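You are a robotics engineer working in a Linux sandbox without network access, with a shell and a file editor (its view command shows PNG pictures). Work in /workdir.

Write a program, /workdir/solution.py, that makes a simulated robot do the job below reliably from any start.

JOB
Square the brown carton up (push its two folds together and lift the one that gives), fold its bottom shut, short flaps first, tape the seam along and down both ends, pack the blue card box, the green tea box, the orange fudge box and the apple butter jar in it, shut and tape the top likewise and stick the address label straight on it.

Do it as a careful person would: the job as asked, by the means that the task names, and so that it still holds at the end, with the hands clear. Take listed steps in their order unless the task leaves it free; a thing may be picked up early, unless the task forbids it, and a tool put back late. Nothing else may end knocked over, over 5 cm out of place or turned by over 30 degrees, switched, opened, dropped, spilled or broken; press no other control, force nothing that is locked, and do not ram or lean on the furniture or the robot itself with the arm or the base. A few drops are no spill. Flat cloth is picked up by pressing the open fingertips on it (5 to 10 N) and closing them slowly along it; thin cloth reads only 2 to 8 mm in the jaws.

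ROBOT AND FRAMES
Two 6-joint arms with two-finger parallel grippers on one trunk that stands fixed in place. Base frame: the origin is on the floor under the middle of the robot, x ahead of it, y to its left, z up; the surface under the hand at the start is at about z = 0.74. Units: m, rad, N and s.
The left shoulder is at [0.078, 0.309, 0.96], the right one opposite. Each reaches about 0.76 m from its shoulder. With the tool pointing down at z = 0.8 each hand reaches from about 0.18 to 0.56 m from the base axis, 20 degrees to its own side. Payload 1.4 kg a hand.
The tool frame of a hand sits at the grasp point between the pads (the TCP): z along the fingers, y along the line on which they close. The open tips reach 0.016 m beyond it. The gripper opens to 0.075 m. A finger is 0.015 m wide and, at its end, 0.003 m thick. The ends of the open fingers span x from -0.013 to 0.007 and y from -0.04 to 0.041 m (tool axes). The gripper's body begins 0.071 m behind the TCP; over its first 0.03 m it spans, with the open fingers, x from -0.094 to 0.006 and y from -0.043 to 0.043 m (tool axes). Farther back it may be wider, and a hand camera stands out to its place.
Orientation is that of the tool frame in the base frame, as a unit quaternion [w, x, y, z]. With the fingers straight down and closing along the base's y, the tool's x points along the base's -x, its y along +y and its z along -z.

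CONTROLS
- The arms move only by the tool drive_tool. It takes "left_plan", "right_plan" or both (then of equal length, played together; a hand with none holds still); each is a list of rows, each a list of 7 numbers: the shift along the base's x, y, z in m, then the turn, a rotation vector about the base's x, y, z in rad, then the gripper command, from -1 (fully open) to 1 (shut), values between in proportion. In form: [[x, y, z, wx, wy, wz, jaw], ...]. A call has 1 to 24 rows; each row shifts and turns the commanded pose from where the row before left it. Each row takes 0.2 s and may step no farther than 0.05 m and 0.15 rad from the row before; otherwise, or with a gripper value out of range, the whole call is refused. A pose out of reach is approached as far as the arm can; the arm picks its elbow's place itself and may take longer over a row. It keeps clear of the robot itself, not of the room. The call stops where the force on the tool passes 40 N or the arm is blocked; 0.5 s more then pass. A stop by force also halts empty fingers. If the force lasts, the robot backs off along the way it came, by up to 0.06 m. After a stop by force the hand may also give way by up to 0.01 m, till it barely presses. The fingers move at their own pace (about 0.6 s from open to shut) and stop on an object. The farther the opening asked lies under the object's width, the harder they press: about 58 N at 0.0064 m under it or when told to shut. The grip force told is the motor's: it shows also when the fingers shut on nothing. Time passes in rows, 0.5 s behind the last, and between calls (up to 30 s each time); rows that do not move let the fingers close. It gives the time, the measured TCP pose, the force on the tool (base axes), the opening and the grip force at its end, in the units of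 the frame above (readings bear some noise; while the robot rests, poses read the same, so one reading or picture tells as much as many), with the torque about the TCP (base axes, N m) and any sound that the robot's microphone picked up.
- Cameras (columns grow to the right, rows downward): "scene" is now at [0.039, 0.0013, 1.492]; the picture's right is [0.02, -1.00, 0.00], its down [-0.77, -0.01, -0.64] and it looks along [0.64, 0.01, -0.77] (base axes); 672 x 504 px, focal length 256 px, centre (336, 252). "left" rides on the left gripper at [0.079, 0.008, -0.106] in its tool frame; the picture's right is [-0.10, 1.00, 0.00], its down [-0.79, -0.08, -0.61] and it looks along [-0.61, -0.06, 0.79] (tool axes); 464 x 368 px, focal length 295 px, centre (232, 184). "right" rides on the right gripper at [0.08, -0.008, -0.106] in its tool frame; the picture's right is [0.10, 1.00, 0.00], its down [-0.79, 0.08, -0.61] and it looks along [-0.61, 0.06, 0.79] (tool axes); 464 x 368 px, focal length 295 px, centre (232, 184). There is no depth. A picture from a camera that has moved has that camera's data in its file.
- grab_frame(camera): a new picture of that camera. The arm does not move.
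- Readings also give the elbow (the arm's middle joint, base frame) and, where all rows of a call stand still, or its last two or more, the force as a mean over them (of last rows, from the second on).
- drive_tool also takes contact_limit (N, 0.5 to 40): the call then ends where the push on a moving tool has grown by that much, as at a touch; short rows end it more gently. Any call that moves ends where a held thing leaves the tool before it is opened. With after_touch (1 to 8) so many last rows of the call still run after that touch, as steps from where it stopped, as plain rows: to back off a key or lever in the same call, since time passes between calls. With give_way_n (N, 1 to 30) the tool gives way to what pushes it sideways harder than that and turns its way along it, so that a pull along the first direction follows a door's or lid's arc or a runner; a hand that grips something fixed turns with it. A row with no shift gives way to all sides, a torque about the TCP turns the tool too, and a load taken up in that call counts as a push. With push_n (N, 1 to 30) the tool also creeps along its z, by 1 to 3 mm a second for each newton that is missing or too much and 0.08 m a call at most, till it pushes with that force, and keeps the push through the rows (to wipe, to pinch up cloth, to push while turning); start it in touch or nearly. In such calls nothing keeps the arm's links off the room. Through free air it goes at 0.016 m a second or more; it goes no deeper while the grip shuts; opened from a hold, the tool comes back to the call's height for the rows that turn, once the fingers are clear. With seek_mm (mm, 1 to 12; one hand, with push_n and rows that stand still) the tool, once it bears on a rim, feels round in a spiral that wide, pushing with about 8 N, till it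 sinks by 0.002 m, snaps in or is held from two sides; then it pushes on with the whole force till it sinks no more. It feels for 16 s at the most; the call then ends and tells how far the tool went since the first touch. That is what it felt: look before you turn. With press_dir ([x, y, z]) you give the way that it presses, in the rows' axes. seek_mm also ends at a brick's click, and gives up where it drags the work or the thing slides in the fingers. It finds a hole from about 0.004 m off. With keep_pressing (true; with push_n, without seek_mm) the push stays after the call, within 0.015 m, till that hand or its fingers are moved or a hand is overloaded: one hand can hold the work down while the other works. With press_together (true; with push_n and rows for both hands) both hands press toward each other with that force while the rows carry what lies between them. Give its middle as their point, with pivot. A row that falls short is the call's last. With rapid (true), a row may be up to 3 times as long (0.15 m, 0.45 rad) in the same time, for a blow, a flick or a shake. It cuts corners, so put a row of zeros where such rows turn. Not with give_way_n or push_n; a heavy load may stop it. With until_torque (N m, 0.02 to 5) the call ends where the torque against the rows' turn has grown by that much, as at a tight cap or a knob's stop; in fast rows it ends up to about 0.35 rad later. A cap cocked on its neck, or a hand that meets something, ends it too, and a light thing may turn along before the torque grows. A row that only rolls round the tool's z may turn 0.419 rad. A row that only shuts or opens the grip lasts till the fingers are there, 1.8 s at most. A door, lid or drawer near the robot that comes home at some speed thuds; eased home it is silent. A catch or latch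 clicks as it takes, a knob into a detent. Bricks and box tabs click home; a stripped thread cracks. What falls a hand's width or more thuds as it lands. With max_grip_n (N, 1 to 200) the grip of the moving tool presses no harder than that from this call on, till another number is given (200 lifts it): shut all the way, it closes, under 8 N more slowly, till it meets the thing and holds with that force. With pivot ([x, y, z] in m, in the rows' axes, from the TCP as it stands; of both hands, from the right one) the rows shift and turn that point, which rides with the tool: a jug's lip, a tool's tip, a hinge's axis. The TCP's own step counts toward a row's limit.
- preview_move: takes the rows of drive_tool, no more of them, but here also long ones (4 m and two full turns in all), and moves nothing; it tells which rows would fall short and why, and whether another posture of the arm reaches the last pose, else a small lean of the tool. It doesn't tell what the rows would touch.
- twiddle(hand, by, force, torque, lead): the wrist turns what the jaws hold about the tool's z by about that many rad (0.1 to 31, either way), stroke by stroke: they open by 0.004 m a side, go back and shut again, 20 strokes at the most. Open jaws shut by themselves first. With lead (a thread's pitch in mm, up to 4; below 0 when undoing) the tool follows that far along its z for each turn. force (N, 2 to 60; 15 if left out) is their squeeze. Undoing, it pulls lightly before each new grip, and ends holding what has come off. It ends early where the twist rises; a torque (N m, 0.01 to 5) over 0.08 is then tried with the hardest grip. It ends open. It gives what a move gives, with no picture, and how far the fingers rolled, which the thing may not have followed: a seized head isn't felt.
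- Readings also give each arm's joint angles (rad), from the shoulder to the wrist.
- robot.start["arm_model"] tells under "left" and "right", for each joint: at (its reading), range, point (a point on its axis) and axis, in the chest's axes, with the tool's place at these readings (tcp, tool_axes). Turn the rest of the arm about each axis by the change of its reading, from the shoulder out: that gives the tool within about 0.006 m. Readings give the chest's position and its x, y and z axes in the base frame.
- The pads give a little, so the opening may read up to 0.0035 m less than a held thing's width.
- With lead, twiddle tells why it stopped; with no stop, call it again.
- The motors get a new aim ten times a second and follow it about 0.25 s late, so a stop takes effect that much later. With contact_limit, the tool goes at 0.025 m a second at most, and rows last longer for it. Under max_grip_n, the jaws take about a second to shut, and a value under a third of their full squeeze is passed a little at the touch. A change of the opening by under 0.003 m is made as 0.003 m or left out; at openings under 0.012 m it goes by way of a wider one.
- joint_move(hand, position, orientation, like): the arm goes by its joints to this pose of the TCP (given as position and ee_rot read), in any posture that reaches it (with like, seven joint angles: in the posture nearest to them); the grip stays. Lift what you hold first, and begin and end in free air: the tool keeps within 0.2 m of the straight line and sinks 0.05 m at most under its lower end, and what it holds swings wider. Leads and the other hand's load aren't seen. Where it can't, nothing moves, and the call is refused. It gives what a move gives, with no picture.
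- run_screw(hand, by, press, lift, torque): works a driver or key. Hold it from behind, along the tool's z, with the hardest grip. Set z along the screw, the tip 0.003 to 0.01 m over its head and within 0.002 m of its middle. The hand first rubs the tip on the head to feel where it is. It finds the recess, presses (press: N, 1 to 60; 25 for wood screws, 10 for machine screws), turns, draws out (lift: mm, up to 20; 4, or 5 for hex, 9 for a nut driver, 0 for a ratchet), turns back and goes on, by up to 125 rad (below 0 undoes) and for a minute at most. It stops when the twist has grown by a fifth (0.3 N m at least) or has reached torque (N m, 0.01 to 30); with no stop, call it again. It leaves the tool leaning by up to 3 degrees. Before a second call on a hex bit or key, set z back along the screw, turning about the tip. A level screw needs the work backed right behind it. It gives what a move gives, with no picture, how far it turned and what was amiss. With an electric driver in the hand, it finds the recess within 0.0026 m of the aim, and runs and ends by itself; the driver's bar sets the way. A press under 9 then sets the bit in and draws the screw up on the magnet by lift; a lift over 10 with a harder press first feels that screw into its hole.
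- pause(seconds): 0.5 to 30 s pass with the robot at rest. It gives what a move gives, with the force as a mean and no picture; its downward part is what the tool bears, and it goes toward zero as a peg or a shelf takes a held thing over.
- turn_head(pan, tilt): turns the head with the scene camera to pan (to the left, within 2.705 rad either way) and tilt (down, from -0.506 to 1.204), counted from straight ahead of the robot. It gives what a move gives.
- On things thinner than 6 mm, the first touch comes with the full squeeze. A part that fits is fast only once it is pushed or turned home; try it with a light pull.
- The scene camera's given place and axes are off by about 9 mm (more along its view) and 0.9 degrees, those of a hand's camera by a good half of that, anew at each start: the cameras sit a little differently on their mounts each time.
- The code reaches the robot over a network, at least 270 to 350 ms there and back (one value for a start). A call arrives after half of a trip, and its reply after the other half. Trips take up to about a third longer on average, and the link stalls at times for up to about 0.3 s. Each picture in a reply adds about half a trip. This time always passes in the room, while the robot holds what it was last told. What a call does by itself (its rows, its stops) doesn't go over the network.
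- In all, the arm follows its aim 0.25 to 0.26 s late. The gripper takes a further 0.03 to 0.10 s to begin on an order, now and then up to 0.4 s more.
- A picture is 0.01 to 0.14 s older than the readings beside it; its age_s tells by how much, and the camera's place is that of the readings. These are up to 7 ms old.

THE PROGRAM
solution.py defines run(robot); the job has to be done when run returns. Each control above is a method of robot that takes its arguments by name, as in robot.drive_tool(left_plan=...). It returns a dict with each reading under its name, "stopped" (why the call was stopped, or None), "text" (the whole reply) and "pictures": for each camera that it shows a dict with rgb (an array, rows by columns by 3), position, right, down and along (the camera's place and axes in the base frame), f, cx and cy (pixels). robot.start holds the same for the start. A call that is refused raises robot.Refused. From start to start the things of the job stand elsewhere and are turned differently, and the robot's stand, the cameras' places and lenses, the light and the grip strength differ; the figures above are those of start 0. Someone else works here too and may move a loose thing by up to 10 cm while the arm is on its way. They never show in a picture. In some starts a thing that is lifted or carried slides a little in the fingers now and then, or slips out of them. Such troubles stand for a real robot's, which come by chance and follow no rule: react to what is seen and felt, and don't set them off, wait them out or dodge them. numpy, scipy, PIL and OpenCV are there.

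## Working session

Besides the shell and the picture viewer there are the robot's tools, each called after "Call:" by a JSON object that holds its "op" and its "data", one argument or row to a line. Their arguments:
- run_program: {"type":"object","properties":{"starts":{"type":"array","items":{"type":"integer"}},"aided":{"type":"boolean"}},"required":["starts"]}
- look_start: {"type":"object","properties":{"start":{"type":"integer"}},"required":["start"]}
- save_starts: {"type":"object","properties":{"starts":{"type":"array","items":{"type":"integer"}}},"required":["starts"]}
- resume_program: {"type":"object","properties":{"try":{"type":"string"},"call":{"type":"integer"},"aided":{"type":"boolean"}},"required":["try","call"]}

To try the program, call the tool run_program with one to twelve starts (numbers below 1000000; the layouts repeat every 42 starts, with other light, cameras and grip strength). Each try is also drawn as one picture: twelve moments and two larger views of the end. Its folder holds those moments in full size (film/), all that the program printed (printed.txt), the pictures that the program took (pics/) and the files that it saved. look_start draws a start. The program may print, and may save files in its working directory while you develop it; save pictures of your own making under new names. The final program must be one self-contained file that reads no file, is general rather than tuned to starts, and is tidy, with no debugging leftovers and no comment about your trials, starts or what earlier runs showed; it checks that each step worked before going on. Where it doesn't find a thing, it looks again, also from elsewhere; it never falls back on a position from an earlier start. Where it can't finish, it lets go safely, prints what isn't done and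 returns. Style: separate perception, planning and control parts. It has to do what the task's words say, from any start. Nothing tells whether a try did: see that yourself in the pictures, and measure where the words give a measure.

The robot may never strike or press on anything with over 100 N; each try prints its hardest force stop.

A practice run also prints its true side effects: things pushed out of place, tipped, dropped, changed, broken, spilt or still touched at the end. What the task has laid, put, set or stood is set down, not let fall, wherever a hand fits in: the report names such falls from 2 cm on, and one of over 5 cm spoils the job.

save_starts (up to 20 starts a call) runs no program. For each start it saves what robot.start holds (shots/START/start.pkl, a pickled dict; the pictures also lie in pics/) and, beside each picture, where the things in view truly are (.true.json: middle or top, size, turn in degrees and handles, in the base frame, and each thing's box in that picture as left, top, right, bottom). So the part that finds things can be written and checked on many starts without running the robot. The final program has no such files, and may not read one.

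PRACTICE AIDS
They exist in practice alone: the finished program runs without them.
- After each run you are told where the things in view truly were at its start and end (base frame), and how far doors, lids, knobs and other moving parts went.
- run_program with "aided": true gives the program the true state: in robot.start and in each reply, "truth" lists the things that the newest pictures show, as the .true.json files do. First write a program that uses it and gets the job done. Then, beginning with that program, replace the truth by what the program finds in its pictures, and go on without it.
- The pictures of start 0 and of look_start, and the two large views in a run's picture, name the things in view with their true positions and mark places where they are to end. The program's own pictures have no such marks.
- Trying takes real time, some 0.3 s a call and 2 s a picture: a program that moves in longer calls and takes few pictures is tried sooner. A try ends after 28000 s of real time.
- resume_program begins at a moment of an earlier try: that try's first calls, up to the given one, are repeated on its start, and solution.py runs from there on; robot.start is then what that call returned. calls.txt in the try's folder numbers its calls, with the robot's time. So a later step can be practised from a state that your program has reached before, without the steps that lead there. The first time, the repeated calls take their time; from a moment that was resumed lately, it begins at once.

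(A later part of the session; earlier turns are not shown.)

View /workdir/v/a.png

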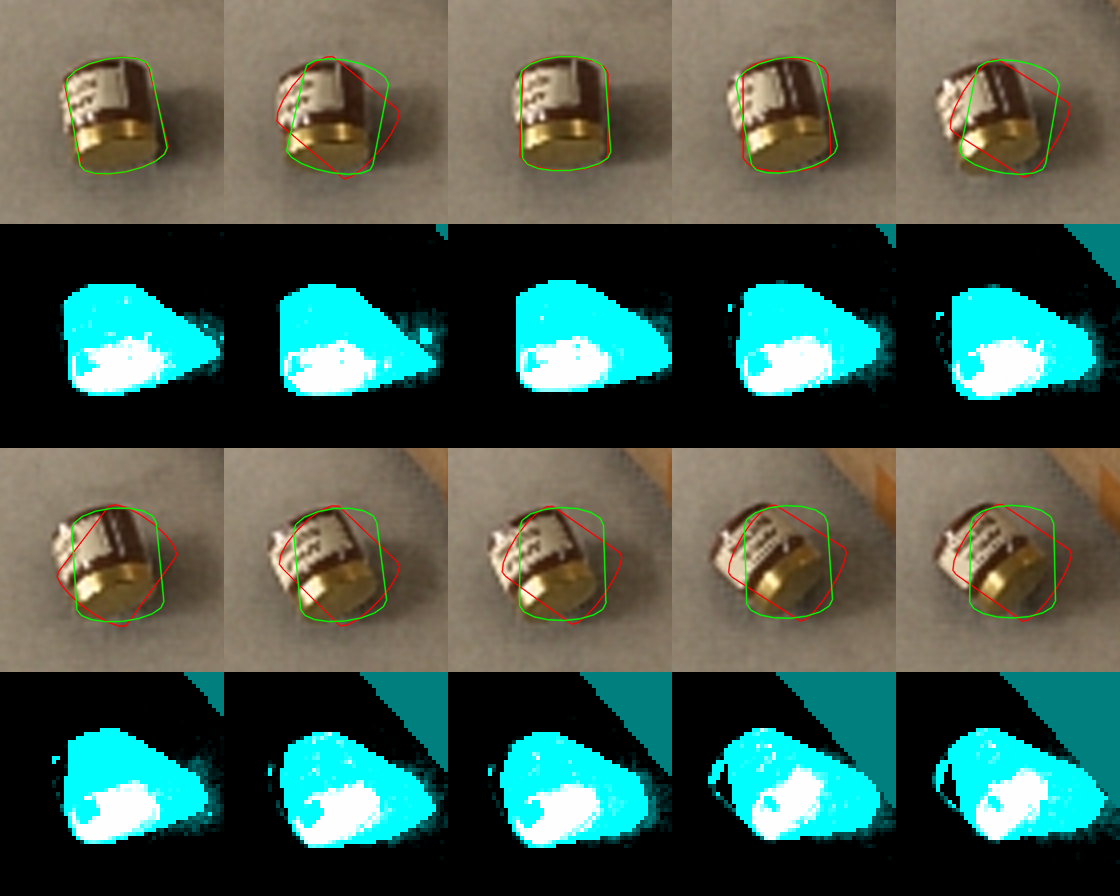

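```bash
cd /workdir && cat > t_fj2.py <<'E'
import dv,json,pickle,os,core as c
from core import *
c.DevJob=type('DevJob',(c.Job,),{})
if not os.path.exists('v/fj.pkl'):
    out=[]
    for run,st in (('106',78),('106',81),('109',97),('110',102),('113',114),('113',123),('107','*'),('108','*'),('111','*'),('112','*')):
        for s,L in dv.logs(run,st):
            seen=[]
            for e in L:
                t=e['T'].get('apple butter jar')
                if t and 60<t['tilt']<120 and t['centre'][2]<.77 and 'state' in e:
                    key=(e['camera'],round(t['centre'][0],2),round(t['centre'][1],2))
                    parked=all(np.abs(dv.joints(e,a)-Arm.PARKED).max()<.15 for a in ARMS)
                    if key not in seen and (parked or e['camera']!='scene' and 'apple' in e['note']): seen.append(key); out.append((run,s,e))
    pickle.dump(out,open('v/fj.pkl','wb'))
out=pickle.load(open('v/fj.pkl','rb')); print([(r,s,e['camera']) for r,s,e in out])
S=dv.check('110_start103','pack the apple').scene
def load(run,n,cam='scene'):
    p=json.load(open(f'runs/{run}/pics/{n}_{cam}.json')); p['rgb']=cv2.imread(f'runs/{run}/pics/{n}_{cam}.png')[...,::-1].copy(); k=Camera.of(p)
    return View(k,p['rgb'],table_colour(k,p['rgb'])),p['rgb']
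J=replace(GOODS[3],x=.33,y=.04).fallen(); S.goods={J.name:J}; S.table=find_table(load('117_start313','787')[0])
cases=[(*load('117_start313',n),S,None) for n in ['787','807','856','866','882','909']]+[(*load('117_start313',n,'right'),S,None) for n in ['791','860','913']]
for r,s,e in out:
    v,T=dv.view_of(e); cases.append((v,e['pic']['rgb'],T,e['T']['apple butter jar']))
import sys
lo,hi=map(float,sys.argv[1:3]); ims=[]; old=View.brown
for v,rgb,T,t in cases:
    g=replace(J,x=t['centre'][0],y=t['centre'][1]) if t else J
    View.brown=old; j=find_thing(v,T,g)
    View.brown=lambda s:ramp(s.tint.sum(-1),lo,hi); k=find_thing(v,T,g)
    print(j and brief(j),'|',k and brief(k),'|',t and (brief(g),t['yaw']))
    o=k or j or g; u,w=np.int32(v.project(o.frame.at(0,0,.024))); R=int(.055*v.focal/length(o.frame.origin-v.origin))
    cr=lambda im,z:cv2.resize(cv2.getRectSubPix(im,(2*R*z,2*R*z),(float(u*z),float(w*z))),(170,170))
    ev=thing_evidence(v,T,J); e=np.uint8(np.dstack([(ev+1)*127]*3))
    ims.append(np.vstack([cr(dv.overlay(v,rgb,[(j,(255,0,0)),(k,(0,255,0))],3,False),3),cr(e,1)]))
dv.mont(ims,8)
E
time python t_fj2.py 0.25 0.5
```

```text
[('110', 102, 'scene'), ('110', 102, 'right'), ('107', 81, 'scene'), ('107', 81, 'scene'), ('108', 81, 'scene'), ('108', 81, 'scene'), ('108', 81, 'scene'), ('108', 81, 'scene'), ('108', 81, 'scene'), ('108', 81, 'scene'), ('108', 81, 'left'), ('108', 81, 'scene'), ('108', 81, 'right')]
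313 54 14 | 314 55 10 | None
320 46 49 | 319 49 90 | None
336 38 56 | 336 46 11 | None
334 43 147 | 336 47 14 | None
349 28 44 | 348 35 24 | None
358 17 56 | 359 26 40 | None
None | 308 71 4 | None
None | 334 67 18 | None
None | 358 42 44 | None
334 17 60 | 334 20 64 | ('334 22 0', 149.0)
None | None | ('334 22 0', 149.0)
463 151 -3 | 463 151 -3 | ('462 152 0', -93.0)
357 155 94 | 363 158 100 | ('357 158 0', -92.0)
464 151 -3 | 465 151 105 | ('462 152 0', -93.0)
379 193 34 | None | ('377 196 0', -58.0)
None | None | ('358 281 0', -22.0)
418 300 113 | None | ('419 298 0', 13.0)
357 178 144 | 357 178 135 | ('359 181 0', 58.0)
446 277 160 | None | ('449 279 0', 80.0)
446 281 170 | None | ('449 279 0', 80.0)
311 77 60 | 311 82 146 | ('313 85 0', 70.0)
None | 302 87 158 | ('313 85 0', 70.0)
real	0m11.297s
user	0m10.928s
sys	0m0.548s
```

View /workdir/v/a.png

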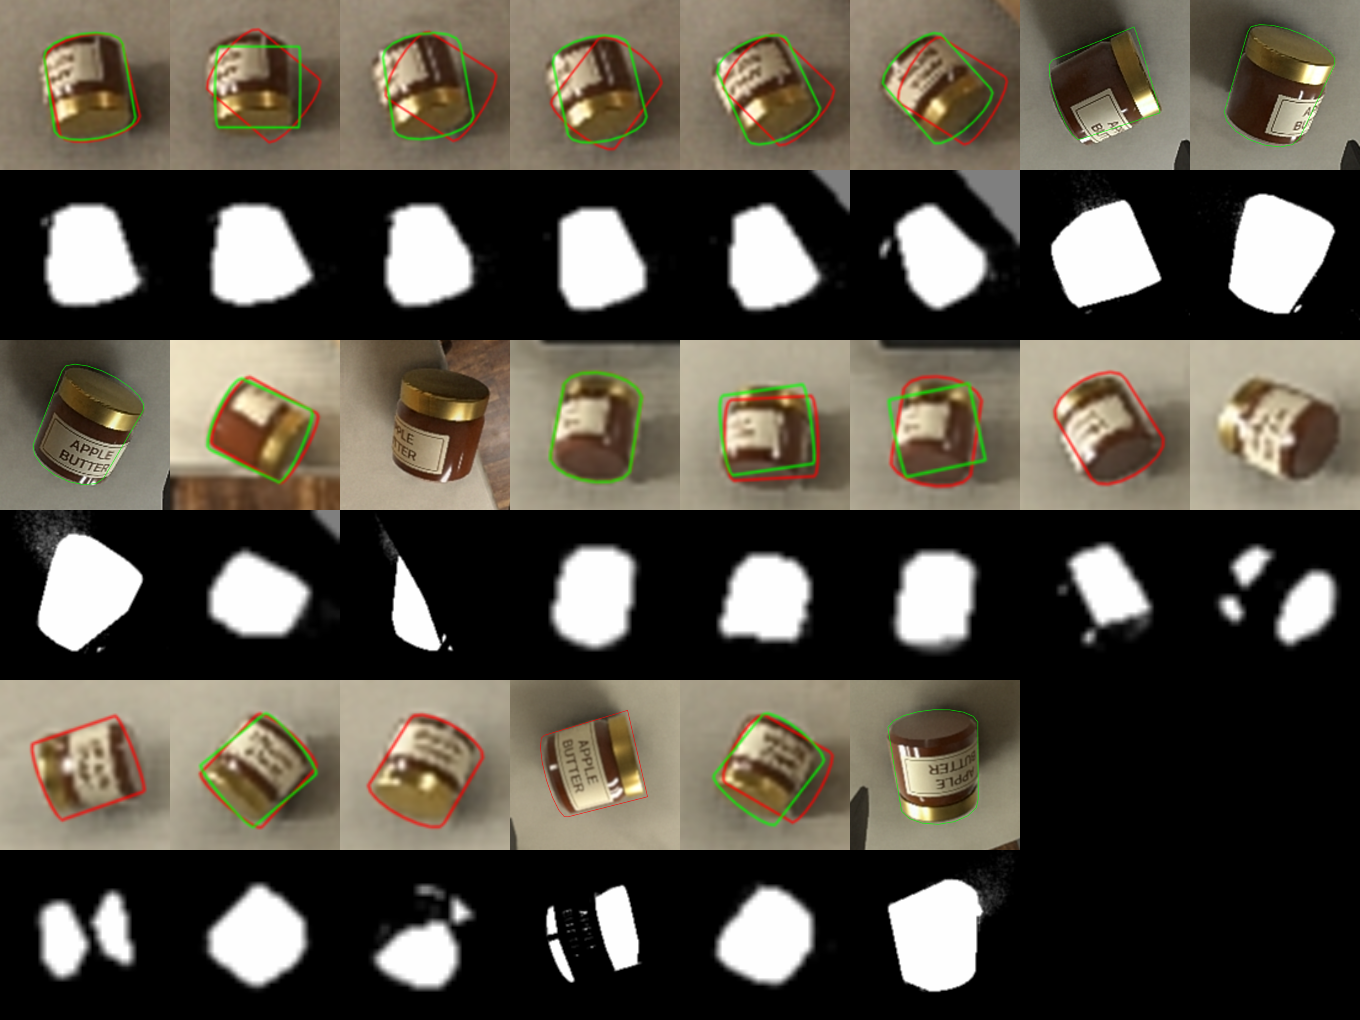

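```bash
cd /workdir && cat ed.py; python - <<'E'
from ed import *
s=open('src/40_perception.py').read()
a=s[s.index('def convex(likeness):'):s.index('@dataclass\nclass Camera')]
s=s.replace(a,'''def convex(likeness, sure):
    """What is sure, filled out to its convex hull within each small patch of the likeness."""
    count, patches, stats, _ = cv2.connectedComponentsWithStats(cv2.dilate(np.uint8(likeness > 0.5), np.ones((3, 3))))
    hulls = np.zeros(sure.shape, np.uint8)
    for patch in np.flatnonzero((stats[:, 2:4].max(1) < 140) & (stats[:, cv2.CC_STAT_AREA] > 60)):
        if (pixels := cv2.findNonZero(np.uint8((patches == patch) & (sure > 0.5)))) is not None:
            cv2.fillConvexPoly(hulls, cv2.convexHull(pixels), 1)
    return np.maximum(sure, hulls)


'''.replace('count, patches','_, patches'))
s=s.replace('''    def brown(self):
        return ramp(self.tint.sum(-1), 0.1, 0.32)
''','''    def brown(self, shade=0.0):
        """Shadows are brownish too; of dark pixels' tint, the given amount does not count."""
        return ramp(self.tint.sum(-1) - shade * ramp(self.light, 0.85, 0.55), 0.1, 0.32)
''')
s=s.replace('''        alike = convex(view.brown() * (view.mask(scene.table.hulls(), -2) & ~covered))
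''','''        on_table = view.mask(scene.table.hulls(), -2) & ~covered
        alike = convex(view.brown() * on_table, view.brown(shade=0.22) * on_table)
''')
open('src/40_perception.py','w').write(s)
s=open('t_fj2.py').read()
s=s.replace("lo,hi=map(float,sys.argv[1:3]); ims=[]; old=View.brown","""import solution_117 as o117
ims=[]; new=c.convex""").replace("View.brown=old;","c.convex=lambda a,b:o117.convex(a);").replace("View.brown=lambda s:ramp(s.tint.sum(-1),lo,hi);","c.convex=new;")
open('t_fj2.py','w').write(s)
E
python build.py && cp solution_117.py solution.py && time python t_fj2.py | tail -22
```

```text
def sub(f,a,b,n=1):
    f='/workdir/'+f if '/' in f or f.endswith('.py') else __import__('glob').glob('/workdir/src/%s_*.py'%f)[0]
    s=open(f).read(); assert s.count(a)>=1,(f,a); assert n!=1 or s.count(a)==1,('many',f,a); open(f,'w').write(s.replace(a,b))
def between(f,a,b,new):
    """replace from the start of a up to (not including) b"""
    f='/workdir/'+f if '/' in f or f.endswith('.py') else __import__('glob').glob('/workdir/src/%s_*.py'%f)[0]
    s=open(f).read(); assert s.count(a)==1,(f,a,s.count(a)); i=s.index(a); j=s.index(b,i+1) if b else len(s); open(f,'w').write(s[:i]+new+s[j:])
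313 54 14 | 314 56 15 | None
320 46 49 | 319 50 100 | None
336 38 56 | 336 47 14 | None
334 43 147 | 336 48 16 | None
349 28 44 | 348 35 22 | None
358 17 56 | 359 27 42 | None
None | 308 71 182 | None
None | 334 68 20 | None
None | None | None
334 17 60 | 333 20 70 | ('334 22 0', 149.0)
None | None | ('334 22 0', 149.0)
463 151 -3 | 467 152 105 | ('462 152 0', -93.0)
357 155 94 | 364 158 107 | ('357 158 0', -92.0)
464 151 -3 | 467 152 105 | ('462 152 0', -93.0)
379 193 34 | 383 199 121 | ('377 196 0', -58.0)
None | 359 285 138 | ('358 281 0', -22.0)
418 300 113 | 419 301 119 | ('419 298 0', 13.0)
357 178 144 | 357 179 137 | ('359 181 0', 58.0)
446 277 160 | 447 277 155 | ('449 279 0', 80.0)
446 281 170 | None | ('449 279 0', 80.0)
311 77 60 | 311 83 146 | ('313 85 0', 70.0)
None | 301 87 158 | ('313 85 0', 70.0)
real	0m6.856s
user	0m6.945s
sys	0m0.162s
```

View /workdir/v/a.png

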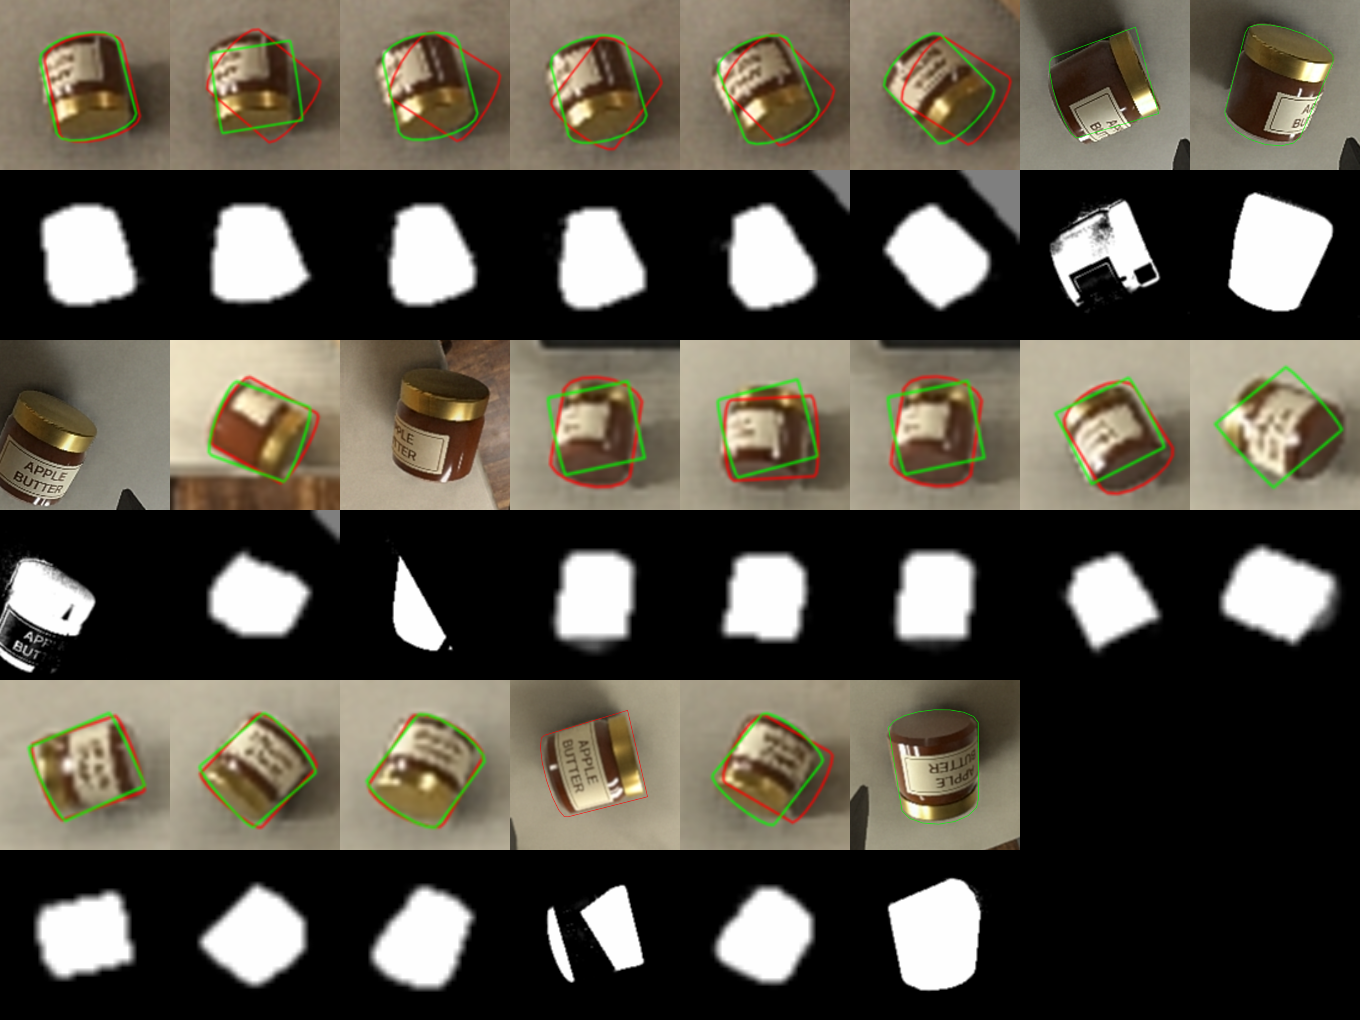

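```bash
cd /workdir && python - <<'E'
from ed import *
sub('40','''    def brown(self, shade=0.0):
        """Shadows are brownish too; of dark pixels' tint, the given amount does not count."""
        return ramp(self.tint.sum(-1) - shade * ramp(self.light, 0.85, 0.55), 0.1, 0.32)
''','''    def brown(self, shade=0.0):
        """Shadows may be brownish too: where the light is like theirs, the given amount of tint does not count."""
        return ramp(self.tint.sum(-1) - shade * ramp(np.abs(self.light - 0.6), 0.25, 0.1), 0.1, 0.32)
''')
sub('40','max(1) < 140','max(1) < 220')
sub('40','shade=0.22','shade=0.18')
E
python build.py && cp solution_117.py solution.py && time python t_fj2.py | tail -22
```

```text
313 54 14 | 314 53 22 | None
320 46 49 | 318 47 83 | None
336 38 56 | 336 43 32 | None
334 43 147 | 336 45 16 | None
349 28 44 | 347 31 29 | None
358 17 56 | 359 21 45 | None
None | None | None
None | None | None
None | None | None
334 17 60 | 333 18 58 | ('334 22 0', 149.0)
None | None | ('334 22 0', 149.0)
463 151 -3 | 463 151 -0 | ('462 152 0', -93.0)
357 155 94 | 361 155 92 | ('357 158 0', -92.0)
464 151 -3 | 463 151 -1 | ('462 152 0', -93.0)
379 193 34 | 377 195 34 | ('377 196 0', -58.0)
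None | 358 280 65 | ('358 281 0', -22.0)
418 300 113 | 418 300 118 | ('419 298 0', 13.0)
357 178 144 | 356 177 136 | ('359 181 0', 58.0)
446 277 160 | 446 275 151 | ('449 279 0', 80.0)
446 281 170 | None | ('449 279 0', 80.0)
311 77 60 | 310 78 59 | ('313 85 0', 70.0)
None | None | ('313 85 0', 70.0)
real	0m7.301s
user	0m7.377s
sys	0m0.175s
```

View /workdir/v/a.png

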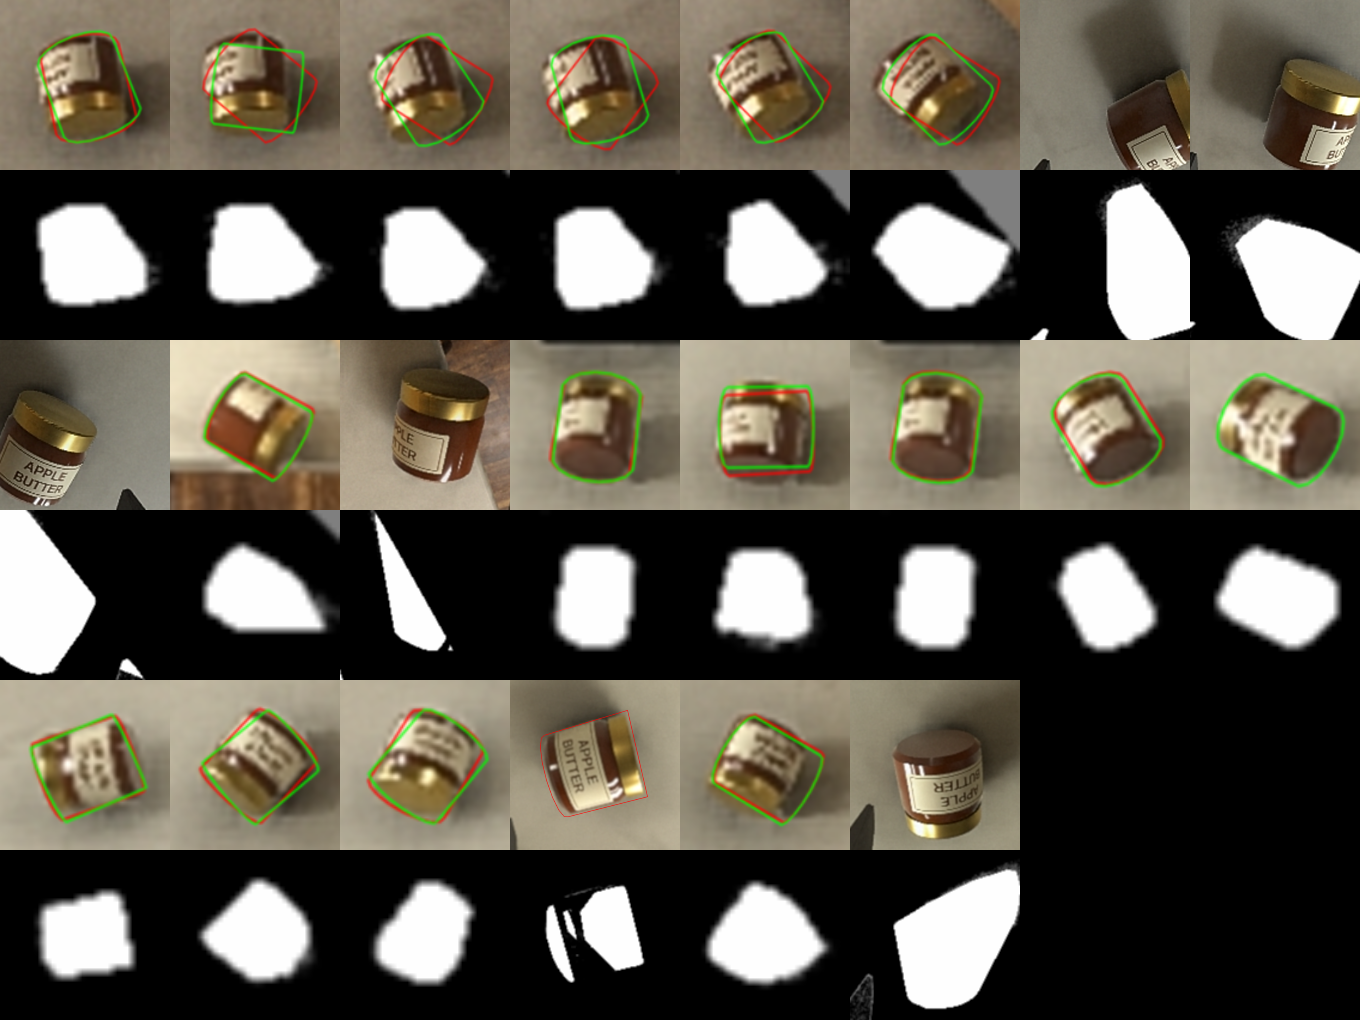

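```bash
cd /workdir && python - <<'E'
from ed import *
between('40','    def brown(self, shade','    def dark(self)','''    def brown(self):
        return ramp(self.tint.sum(-1), 0.1, 0.32)

    def surely_brown(self):
        """Too bright, too strong or too red for a shadow, which may be brownish too."""
        return np.maximum(ramp(self.tint.sum(-1) - 0.22 * ramp(self.light, 0.85, 0.55), 0.1, 0.32),
                          ramp(self.tint[..., 0], 0.16, 0.32))

''')
sub('40','view.brown(shade=0.18)','view.surely_brown()')
E
python build.py && cp solution_117.py solution.py && time python t_fj2.py | tail -22
```

```text
313 54 14 | 314 56 14 | None
320 46 49 | 319 50 100 | None
336 38 56 | 336 47 14 | None
334 43 147 | 336 48 16 | None
349 28 44 | 348 35 25 | None
358 17 56 | 360 27 43 | None
None | 308 71 184 | None
None | 334 68 20 | None
None | 358 43 45 | None
334 17 60 | 333 20 70 | ('334 22 0', 149.0)
None | None | ('334 22 0', 149.0)
463 151 -3 | 464 152 -4 | ('462 152 0', -93.0)
357 155 94 | 363 158 106 | ('357 158 0', -92.0)
464 151 -3 | 464 152 -2 | ('462 152 0', -93.0)
379 193 34 | 382 199 121 | ('377 196 0', -58.0)
None | 359 282 72 | ('358 281 0', -22.0)
418 300 113 | 419 301 119 | ('419 298 0', 13.0)
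357 178 144 | 357 179 137 | ('359 181 0', 58.0)
446 277 160 | 447 277 155 | ('449 279 0', 80.0)
446 281 170 | None | ('449 279 0', 80.0)
311 77 60 | 310 83 143 | ('313 85 0', 70.0)
None | 301 88 159 | ('313 85 0', 70.0)
real	0m7.341s
user	0m7.309s
sys	0m0.153s
```

View /workdir/v/a.png

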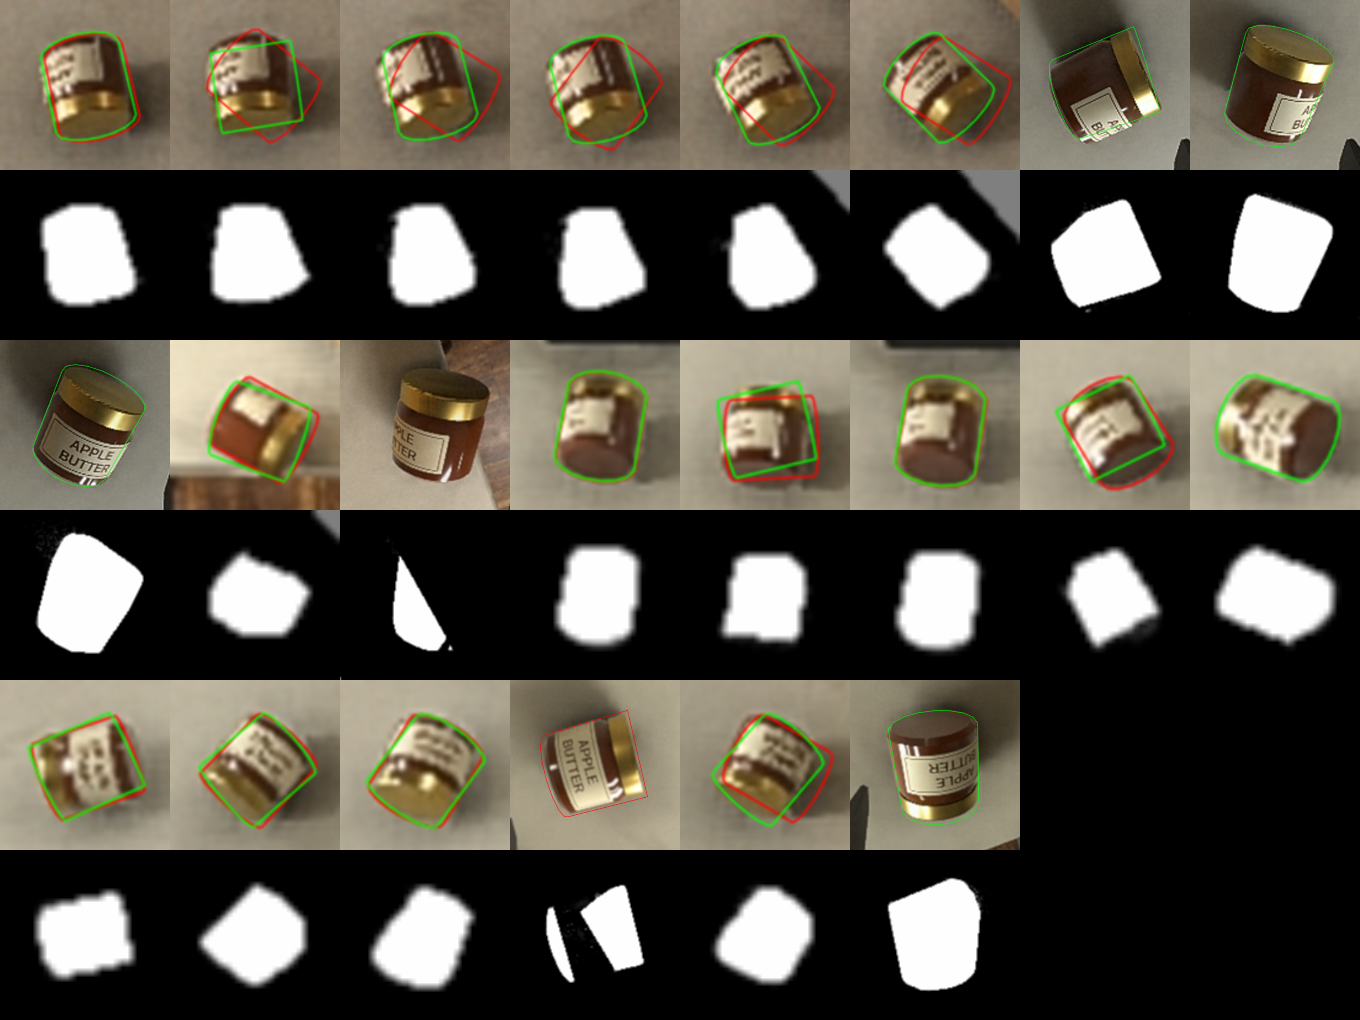

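```bash
cd /workdir && python - <<'E'
from ed import *
between('60','def good_grasp(','def with_held','''def good_grasp(good, spin, lean, left=0.0, along=0.0, deepest=0.022):
    depth = (max(min(good.size[2] - 0.004, deepest), good.LEAST_DEPTH)
             - 0.03 * np.abs(sind(left)) * (good.size[2] < 0.03))
    turn = Rz(spin) @ tilted(lean, left)
    return Frame(vectors(along, 0, good.size[2] - depth) - turn @ TIP, turn)


''')
between('60','def plan_move(','                  (room, grasping(arm, good.frame, meeting, gap','''def plan_move(arm, good, target, room):
    """Take a good across its width, off its middle if need be, and set it down elsewhere.

    Jaws that come askew turn it square.
    """
    leans = (0, 15, 30, 45, 55, -15, -30, -45)
    skews = [[0], [0]] if isinstance(good, Jar) else [(0, -18, 18), (0, -8, 8)]
    alongs = (0, -0.016, 0.016) if good.size[0] > 0.07 else [0]
    spin, lean, along, askew, left = choices(good.SPINS, leans, alongs, *skews)
    meeting, grasp = (good_grasp(good, spin + turn, lean, left, along) for turn in (askew, 0))
    gap = min(OPEN, good.width + 0.024)
    plan = choose((lean / 30) ** 2 + (along / 0.01) ** 2 + (askew / 12) ** 2 + (left / 6) ** 2,
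''')
sub('60','''    grasp = good_grasp(good, spin, 0, deepest=0.014)
    return Frame(grasp.at(-STOWAGE[good.name][1], 0, 0), grasp.axes)
''','''    grasp = good_grasp(good, spin, 0, deepest=0.014)
    return Frame(grasp.at(-STOWAGE[good.name][1], 0, 0), grasp.axes)
''')
sub('65','''    """A place from which the right hand can pack a good, and the move there."""
    room = scene.room(good)
''','''    """A place from which the right hand can pack a good, even if it lands a little off, and the move there."""
    room, carton = scene.room(good), scene.carton
''')
sub('65','''        onward = Plan(cost=plan_packing(target, scene.carton, scene.room(good, scene.carton)).cost)
        return by_either_hand(lambda arm: plan_move(arm, good, target, room)) + onward
''','''        landings = [target, *(replace(target, x=target.x + 0.005, y=target.y + 0.008, yaw=target.yaw + spin)
                              for spin in (-5, 5))]
        onward = np.mean([plan_packing(landing, carton, scene.room(good, carton)).cost for landing in landings])
        return by_either_hand(lambda arm: plan_move(arm, good, target, room)) + Plan(cost=onward)
''')
E
python build.py && cp solution_117.py solution.py && python t_b21.py | tail -10
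cat > t_fj3.py <<'E'
import dv,core as c,solution_117 as o
from core import *
new=c.convex
for run in ('113','115','110'):
  for s,L in dv.logs(run):
    E=[e for e in L if e['camera']=='scene' and 'apple butter jar' in e['T'] and e['note'].startswith(('make','square')) and all(np.abs(dv.joints(e,a)-Arm.PARKED).max()<.15 for a in ARMS)]
    if not E: continue
    e=E[-1]; v,T=dv.view_of(e); t=e['T']['apple butter jar']; g=replace(GOODS[3],x=t['centre'][0],y=t['centre'][1]).fallen(); r=[]
    for f in (lambda a,b:o.convex(a),new): c.convex=f; j=find_thing(v,T,g); r.append(j and round(1000*j.apart(g)))
    print(s,r,end='; ')
E
time python t_fj3.py
```

```text
make room Table(x=np.float64(0.17500000000000004), y=np.float64(-0.20000000000000007), yaw=np.float64(0.0)) {'blue': '221 -47 169', 'gree': '381 196 11', 'oran': '395 311 134', 'appl': '417 86 1'}
pack the blue Table(x=np.float64(0.17500000000000004), y=np.float64(-0.20000000000000007), yaw=np.float64(0.0)) {'blue': '221 -47 169', 'gree': '381 196 11', 'oran': '395 311 134', 'appl': '308 81 -0'}
right z [-0.44  0.24 -0.87] x [ 0.76 -0.42 -0.5 ] cost 9.5 margin [0.21, 0.21, 1.21, 1.21] leeway [array([24.,  4.]), array([11.]), array([77., 75.]), array([75., 77.])]
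  nearest balls [14 26] 33 [ 0.176 -0.077  0.865]
right z [-0.44  0.24 -0.87] x [ 0.76 -0.42 -0.5 ] cost 9.5 margin [0.21, 0.21, 1.21, 1.21] leeway [array([21.,  1.]), array([8.]), array([74., 72.]), array([72., 74.])]
  nearest balls [14 26] 33 [ 0.176 -0.077  0.865]
0.005 the right hand has no room for the move
0.01 the right hand has no room for the move
0.015 the right hand has no room for the move
113 [None, None]; 114 [2, 2]; 115 [2, 2]; 116 [0, 2]; 117 [19, 850]; 118 [2, 2]; 119 [2, 8]; 120 [6, 17]; 121 [5, 5]; 122 [None, None]; 123 [1, 2]; 174 [4, 3]; 300 [4, 5]; 302 [2, 2]; 307 [1, 4]; 311 [3, 0]; 312 [3, 3]; 317 [1, 3]; 342 [4, 5]; 353 [1, 4]; 102 [1, 2]; 103 [4, 4]; 104 [6, 5]; 105 [1, 5]; 106 [1, 3]; 107 [1, 3]; 108 [1, 1]; 109 [2, 4]; 110 [2, 3]; 111 [2, 3]; 112 [2, 4]; 132 [2, 3]; 
real	0m34.993s
user	0m33.187s
sys	0m1.416s
```

```bash
cd /workdir && python - <<'E'
from ed import *
sub('30','''        return [self.frame.child(self.width / 2 * UP, Ry(90)).place(across)]
''','''        return [self.frame.child(self.width / 2 * UP, Ry(90)).place(across)]

    def rolled(self):
        return Jar(**vars(self))
''')
E
python build.py && cp solution_117.py solution.py; nproc; cat > t_fe.py <<'E'
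import dv,glob,pickle,os,core as c
from core import *
from multiprocessing import Pool
runs={}
for d in sorted(glob.glob('runs/1[01]*_start*')):
    if os.path.exists(d+'/checks.pkl'):
        K=pickle.load(open(d+'/checks.pkl','rb'))
        if 'make room' in K and 'square the carton' in K: runs[int(d.split('start')[1])%42]=d[5:]
def one(l):
    S=dv.check(runs[l],'make room').scene; j=dv.check(runs[l],'square the'); P=j.places; S.leaflet=j.scene.leaflet; out=[]
    for g in S.goods.values():
        if in_the_way(g,P.needed): out.append('way'); continue
        r=[]
        for dx in (0,.02):
            try: r.append('%.1f'%plan_fetching(g,S,replace(P.upright,x=P.upright.x-dx)).cost)
            except Setback: r.append('X')
        out.append('/'.join(r))
    return '%d %s'%(l,' '.join(out))
if __name__=='__main__': print('\n'.join(Pool(4).map(one,sorted(runs))))
E
time OMP_NUM_THREADS=1 python t_fe.py
```

```text
2
0 way 1.3/2.2 1.0/1.5 1.3/2.2
1 4.5/4.5 0.2/0.2 1.8/1.8 way
2 0.2/0.2 0.1/0.3 0.2/0.4 0.8/0.8
3 way way 0.3/1.0 0.2/1.2
4 0.1/1.0 0.0/0.0 6.3/6.3 way
5 0.0/0.0 0.2/0.2 0.0/0.0 0.2/0.2
6 way 0.4/0.4 0.2/0.2 way
7 0.2/0.2 0.0/0.2 0.3/0.3 way
8 way way 0.2/0.2 way
9 0.4/0.5 3.6/3.6 0.0/0.0 way
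10 way way 1.0/0.3 way
11 4.1/3.8 0.2/0.2 2.2/2.2 way
12 way way 2.0/2.0 way
13 way way 5.3/2.7 way
14 0.3/0.3 0.0/0.0 0.2/0.2 1.0/1.0
15 way 0.2/0.2 0.2/0.2 way
16 0.3/0.3 0.2/0.3 4.9/4.9 0.2/0.3
17 2.4/2.4 2.2/3.7 1.7/2.1 0.0/0.5
18 way way way way
19 2.4/2.4 2.2/3.8 0.3/1.0 way
20 way 0.0/0.0 0.2/0.3 way
21 9.5/X 0.4/1.7 0.3/1.0 way
22 way 0.3/1.0 0.8/1.1 0.3/0.8
23 way way way 0.0/0.0
24 0.0/0.2 1.3/1.3 0.2/0.2 way
25 4.5/4.5 0.4/0.4 8.5/8.5 0.2/0.3
26 8.3/8.3 way 1.8/1.8 way
27 2.9/2.9 0.0/0.5 way 0.0/0.0
28 0.0/0.0 0.2/0.2 0.4/0.6 way
29 1.7/2.1 0.0/0.0 1.3/1.3 way
30 0.4/0.4 5.8/10.3 way 0.0/0.1
31 1.0/1.0 0.4/1.1 1.7/2.0 0.5/0.8
32 way 0.2/0.2 0.2/0.7 way
33 0.5/1.7 0.4/0.6 way way
34 0.0/1.1 0.2/0.2 3.0/3.0 way
35 0.0/0.3 0.3/0.3 0.3/1.0 way
36 way 5.1/6.7 1.7/1.7 way
37 way 0.4/1.6 1.7/1.9 way
38 2.9/3.9 0.2/0.6 1.8/1.4 11.6/9.0
39 2.8/2.8 0.4/1.3 0.3/1.0 way
40 way 0.0/0.5 0.2/0.2 way
41 way way way 2.9/2.9
real	0m6.309s
user	0m10.198s
sys	0m0.152s
```

```bash
cd /workdir && python - <<'E'
from ed import *
sub('65','''    """The move of a good to the stage when the carton stands open for it. The other goods can make way."""
    room = scene.room(scene.carton, scene.gun, *scene.goods.values()).holding(*carton.boxes())
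''','''    """The move of a good to the stage when the carton stands open, a little too near. The other goods can make way."""
    boxes = replace(carton, x=carton.x - 0.02).boxes()
    room = scene.room(scene.carton, scene.gun, *scene.goods.values()).holding(*boxes, *carton.boxes())
''')
sub('80','''            if good not in but and (in_the_way(good, needed) or not is_feasible(plan_fetching, good, scene, carton)):
''','''            if good not in but and (in_the_way(good, needed) or is_better_moved(good, scene, needed, carton)):
''')
sub('65','''def plan_passing(''','''def is_better_moved(good, scene, needed, carton):
    """Whether a good can be got at now, but hardly when it is to be packed."""
    return (not is_feasible(plan_fetching, good, scene, carton)
            and is_feasible(plan_clearing, good, scene, needed, carton))


def plan_passing(''')
E
python build.py && cp solution_117.py solution.py; cat > t_all.py <<'E'
"""plan-only walk through make room and packing, new against old"""
import dv,glob,pickle,os,time,sys,core as c
from core import *
from t_fe import runs
from multiprocessing import Pool
def one(l):
    t0=time.time(); S=dv.check(runs[l],'make room').scene; j=dv.check(runs[l],'square the'); P=j.places; S.leaflet=j.scene.leaflet; out=[]
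    job=Job.__new__(Job); job.scene,job.places=S,P; job.park=lambda:0; job.search=lambda g:g
    def move(g,t,plan):
        k=plan.paths[0]; al=g.frame.local(k.tcp()[-1]+k.turns[-1]@TIP)[0]; lee=k.arm.leeway(k.joints()[0],k.gaps.max()).min()
        out.append('%s%s%.0f%s%s'%(g.name[0],k.arm.name[0].upper(),plan.cost,'~' if abs(al)>.01 else '','(l%.0f)'%(lee*1000) if lee<.015 else '')); S.goods[g.name]=t
    job.move=move
    try:
        job.clear(P.needed); out.append('|'); S.carton=P.upright; S.gun=replace(S.gun,y=-.65,yaw=10,x=.5)
        for n in STOWAGE:
            g=S.goods[n]
            if not is_feasible(plan_packing,g,S.carton,S.room(g,S.carton)): g=job.fetch(g)
            out.append('p%.0f'%plan_packing(g,S.carton,S.room(g,S.carton)).cost); del S.goods[n]
    except Setback as e: out.append('FAIL %s'%e)
    return '%d %s %.0fs'%(l,' '.join(out),time.time()-t0)
print('\n'.join(Pool(2).map(one,[int(a) for a in sys.argv[1:]] or sorted(runs),1)))
E
time OMP_NUM_THREADS=1 OPENBLAS_NUM_THREADS=1 python t_all.py
```

```text
0 bL3 | bL7 p2 gL4 p2 oL2 p1 aL1 p1 5s
1 aL5 | bL3 p1 gL2 p1 oL3 p1 aL0 p0 6s
2 | bL1 p0 gL1 p1 oL1 p1 aL2 p1 3s
3 gL1 bL2 | bL5 p0 gL2 p1 oL1 p1 aL1 p1 4s
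4 aL1 | p0 gL1 p0 oL7 p0 aL1 p0 3s
5 | bL1 p0 gL1 p1 oL1 p1 aL1 p0 3s
6 aR0 bL2 | bL13 p4 gR11 p5 oL3 p0 p0 4s
7 aL0 | bL1 p0 gL2 p1 oL3 p1 aL1 p0 4s
8 bL4 aL2 gL1 | p1 gL1 p1 oL1 p0 aL0 p0 4s
9 aR2 | bL8 p3 gR3 p1 oL1 p0 aL0 p0 5s
10 gL0 aR1 bL3 | gL2 aL7 bL1 p0 gL2 p1 oL2 p1 aL3 p0 6s
11 aR2 | bR2 p0 gL1 p1 oL3 p0 aL1 p0 4s
12 gL0 aL2 bR6 | bL2 p2 gL1 p1 oL3 p1 aL1 p1 5s
13 gL0 aL2 bL4 | bL5 p1 gL1 p1 oL6 p1 aL0 p0 5s
14 | p0 gL1 p1 oL2 p1 aL1 p0 3s
15 bL0 aL3 | p0 gL1 p0 oL1 p0 aL1 p0 3s
16 | p1 gL1 p1 oL6 p1 aL1 p0 2s
17 | bL2 p0 gL3 p2 oL2 p1 aL1 p0 4s
18 oL0 gL2 bL4 aL7 | bL9 p6 gL10 p7 oL3 p1 aL2 p1 4s
19 aL8 | bL3 p0 gL1 p1 oL1 p0 aL1 p0 4s
20 bL2 aR8 | bL1 p0 gL2 p1 oL1 p1 aL10 p0 4s
21 aL0 bL7(l7) | bR7 p0 gR9 p1 oL6 p1 p0 10s
22 bL5 | bL3 p0 gL5 p1 oL2 p1 aL0 p0 4s
23 gL1 oR17 bL2 | bL11 p4 p2 oR11 p0 aL0 p0 5s
24 aL6 | p0 gL1 p1 oL1 p1 aL1 p0 3s
25 | bR1 p0 gL1 p0 oL5 p0 aL1 p0 4s
26 gL1 aR3 | bL11 p3 gL12 p5 oL6 p2 aL0 p0 3s
27 oL1 | bL6 p1 gL7 p3 oL3 p2 p1 3s
28 aL0 | p0 gL1 p1 oL2 p1 aL1 p1 2s
29 aL1 | p2 gL2 p1 oL4 p1 aL1 p1 3s
30 oL2 | bL2 p0 gL3 p1 oL1 p1 aL0 p0 5s
31 | p1 gL2 p1 oL1 p1 aL1 p0 2s
32 aL3 bL2 | bL2 p0 gL1 p1 oL1 p1 aL1 p1 4s
33 aL4 oL10 | p0 gL2 p1 oL7 p1 aL4 p0 4s
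34 aL1 | p0 gL2 p1 oL4 p1 aL0 p0 3s
35 aL1 | bL0 p0 gL2 p1 oL1 p1 aL0 p0 3s
36 aL0 bL6 | p0 gL5 p1 oL3 p0 p3 5s
37 bR0 aR6 | p0 gL4 p0 oL1 p0 aL6 p0 3s
38 | p5 gL1 p1 oL2 p1 aL11 p0 2s
39 aL5 | bL3 p0 gL4 p1 oL1 p0 aL1 p0 3s
40 aL1 bL0 | p0 gL1 p0 oL2 p0 aL0 p0 3s
41 gL0 oL1 bL0 | p0 gL1 p1 oL1 p1 aL1 p0 3s
real	1m21.991s
user	2m39.322s
sys	0m0.177s
```

```bash
cd /workdir && cat > t_b22.py <<'E'
import dv,core as c
from core import *
S=dv.check('110_start105','make room').scene; j=dv.check('110_start105','square the'); P=j.places; S.goods['apple butter jar']=j.scene.goods['apple butter jar']
g=S.goods['blue card box']; np.set_printoptions(precision=3)
for cau in (0,.005,.01,.015,.02):
    LEFT.caution=RIGHT.caution=cau
    try: t,plan=plan_clearing(g,S,P.needed,P.upright)
    except Setback as e: print(cau,e); continue
    LEFT.caution=RIGHT.caution=0
    k=plan.paths[0]; a=k.arm; print(cau,brief(t),a.name,'z',k.turns[-1][:,2],'x',k.turns[-1][:,0],'along',g.frame.local(k.tcp()[-1]+k.turns[-1]@TIP),'cost %.1f'%plan.cost,'margin',k.joints()[1],'lee',a.leeway(k.joints()[0],k.gaps.max()),'clear',S.room(g).clearance(a,k.joints()[0],k.gaps.max()))
E
time python t_b22.py
```

```text
0 250 200 259 left z [-0.49   0.097 -0.866] x [-0.849  0.169  0.5  ] along [0.    0.    0.004] cost 7.3 margin [0.185 0.353] lee [0.043 0.007] clear [0.043 0.007]
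0.005 250 200 259 left z [-0.49   0.097 -0.866] x [-0.849  0.169  0.5  ] along [-0.016 -0.     0.004] cost 8.4 margin [0.116 0.283] lee [0.055 0.023] clear [0.055 0.023]
0.01 250 200 259 left z [-0.49   0.097 -0.866] x [-0.849  0.169  0.5  ] along [-0.016 -0.     0.004] cost 9.7 margin [0.116 0.283] lee [0.055 0.023] clear [0.055 0.023]
0.015 250 200 259 left z [-0.49   0.097 -0.866] x [-0.849  0.169  0.5  ] along [-0.016 -0.     0.004] cost 11.2 margin [0.116 0.283] lee [0.055 0.023] clear [0.055 0.023]
0.02 250 200 259 left z [-0.49   0.097 -0.866] x [-0.849  0.169  0.5  ] along [-0.016 -0.     0.004] cost 13.1 margin [0.116 0.283] lee [0.055 0.023] clear [0.055 0.023]
real	0m9.892s
user	0m10.035s
sys	0m0.028s
```

```bash
cd /workdir && python build.py && awk 'length>120' solution.py | wc -l && python -m pyflakes solution.py 2>&1 | head -3; diff solution_117.py solution.py | grep '^>' ; cp solution.py solution_118.py
```

```text
0
python3.13: No module named pyflakes
>     def rolled(self):
>         return Jar(**vars(self))
> 
> def convex(likeness, sure):
>     """What is sure, filled out to its convex hull within each small patch of the likeness."""
>     _, patches, stats, _ = cv2.connectedComponentsWithStats(cv2.dilate(np.uint8(likeness > 0.5), np.ones((3, 3))))
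>     hulls = np.zeros(sure.shape, np.uint8)
>     for patch in np.flatnonzero((stats[:, 2:4].max(1) < 220) & (stats[:, cv2.CC_STAT_AREA] > 60)):
>         if (pixels := cv2.findNonZero(np.uint8((patches == patch) & (sure > 0.5)))) is not None:
>             cv2.fillConvexPoly(hulls, cv2.convexHull(pixels), 1)
>     return np.maximum(sure, hulls)
>     def surely_brown(self):
>         """Too bright, too strong or too red for a shadow, which may be brownish too."""
>         return np.maximum(ramp(self.tint.sum(-1) - 0.22 * ramp(self.light, 0.85, 0.55), 0.1, 0.32),
>                           ramp(self.tint[..., 0], 0.16, 0.32))
> 
>         on_table = view.mask(scene.table.hulls(), -2) & ~covered
>         alike = convex(view.brown() * on_table, view.surely_brown() * on_table)
> def good_grasp(good, spin, lean, left=0.0, along=0.0, deepest=0.022):
>     return Frame(vectors(along, 0, good.size[2] - depth) - turn @ TIP, turn)
>     """Take a good across its width, off its middle if need be, and set it down elsewhere.
> 
>     Jaws that come askew turn it square.
>     """
>     alongs = (0, -0.016, 0.016) if good.size[0] > 0.07 else [0]
>     spin, lean, along, askew, left = choices(good.SPINS, leans, alongs, *skews)
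>     meeting, grasp = (good_grasp(good, spin + turn, lean, left, along) for turn in (askew, 0))
>     plan = choose((lean / 30) ** 2 + (along / 0.01) ** 2 + (askew / 12) ** 2 + (left / 6) ** 2,
>     """The move of a good to the stage when the carton stands open, a little too near. The other goods can make way."""
>     boxes = replace(carton, x=carton.x - 0.02).boxes()
>     room = scene.room(scene.carton, scene.gun, *scene.goods.values()).holding(*boxes, *carton.boxes())
> def is_better_moved(good, scene, needed, carton):
>     """Whether a good can be got at now, but hardly when it is to be packed."""
>     return (not is_feasible(plan_fetching, good, scene, carton)
>             and is_feasible(plan_clearing, good, scene, needed, carton))
> 
> 
>     """A place from which the right hand can pack a good, even if it lands a little off, and the move there."""
>     room, carton = scene.room(good), scene.carton
>         landings = [target, *(replace(target, x=target.x + 0.005, y=target.y + 0.008, yaw=target.yaw + spin)
>                               for spin in (-5, 5))]
>         onward = np.mean([plan_packing(landing, carton, scene.room(good, carton)).cost for landing in landings])
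>         return by_either_hand(lambda arm: plan_move(arm, good, target, room)) + Plan(cost=onward)
>             if good not in but and (in_the_way(good, needed) or is_better_moved(good, scene, needed, carton)):
```

```bash
cd /workdir && sed 's/S.carton=P.upright;/S.carton=replace(P.upright,x=P.upright.x-.02,y=P.upright.y+.02,yaw=P.upright.yaw+5);/' t_all.py > t_all2.py && OMP_NUM_THREADS=1 OPENBLAS_NUM_THREADS=1 python t_all2.py | awk '/FAIL/||$NF+0>8'; echo done
```

```text
0 bL3 | gL2 bL8 p5 FAIL there is no place for the green tea box 3s
9 aR2 | aL1 gR6(l15) bL1 p0 gL2 p1 oL3 p1 aL0 p0 13s
18 oL0 gL2 bL4 aL7 | oL1 FAIL there is no place for the blue card box 3s
21 aL0 bL7(l7) | bR9 p1 gR14 p1 oL7 p1 p1 9s
26 gL1 aR3 | aL0 gL1 bL14 p6 FAIL there is no place for the green tea box 4s
done
```

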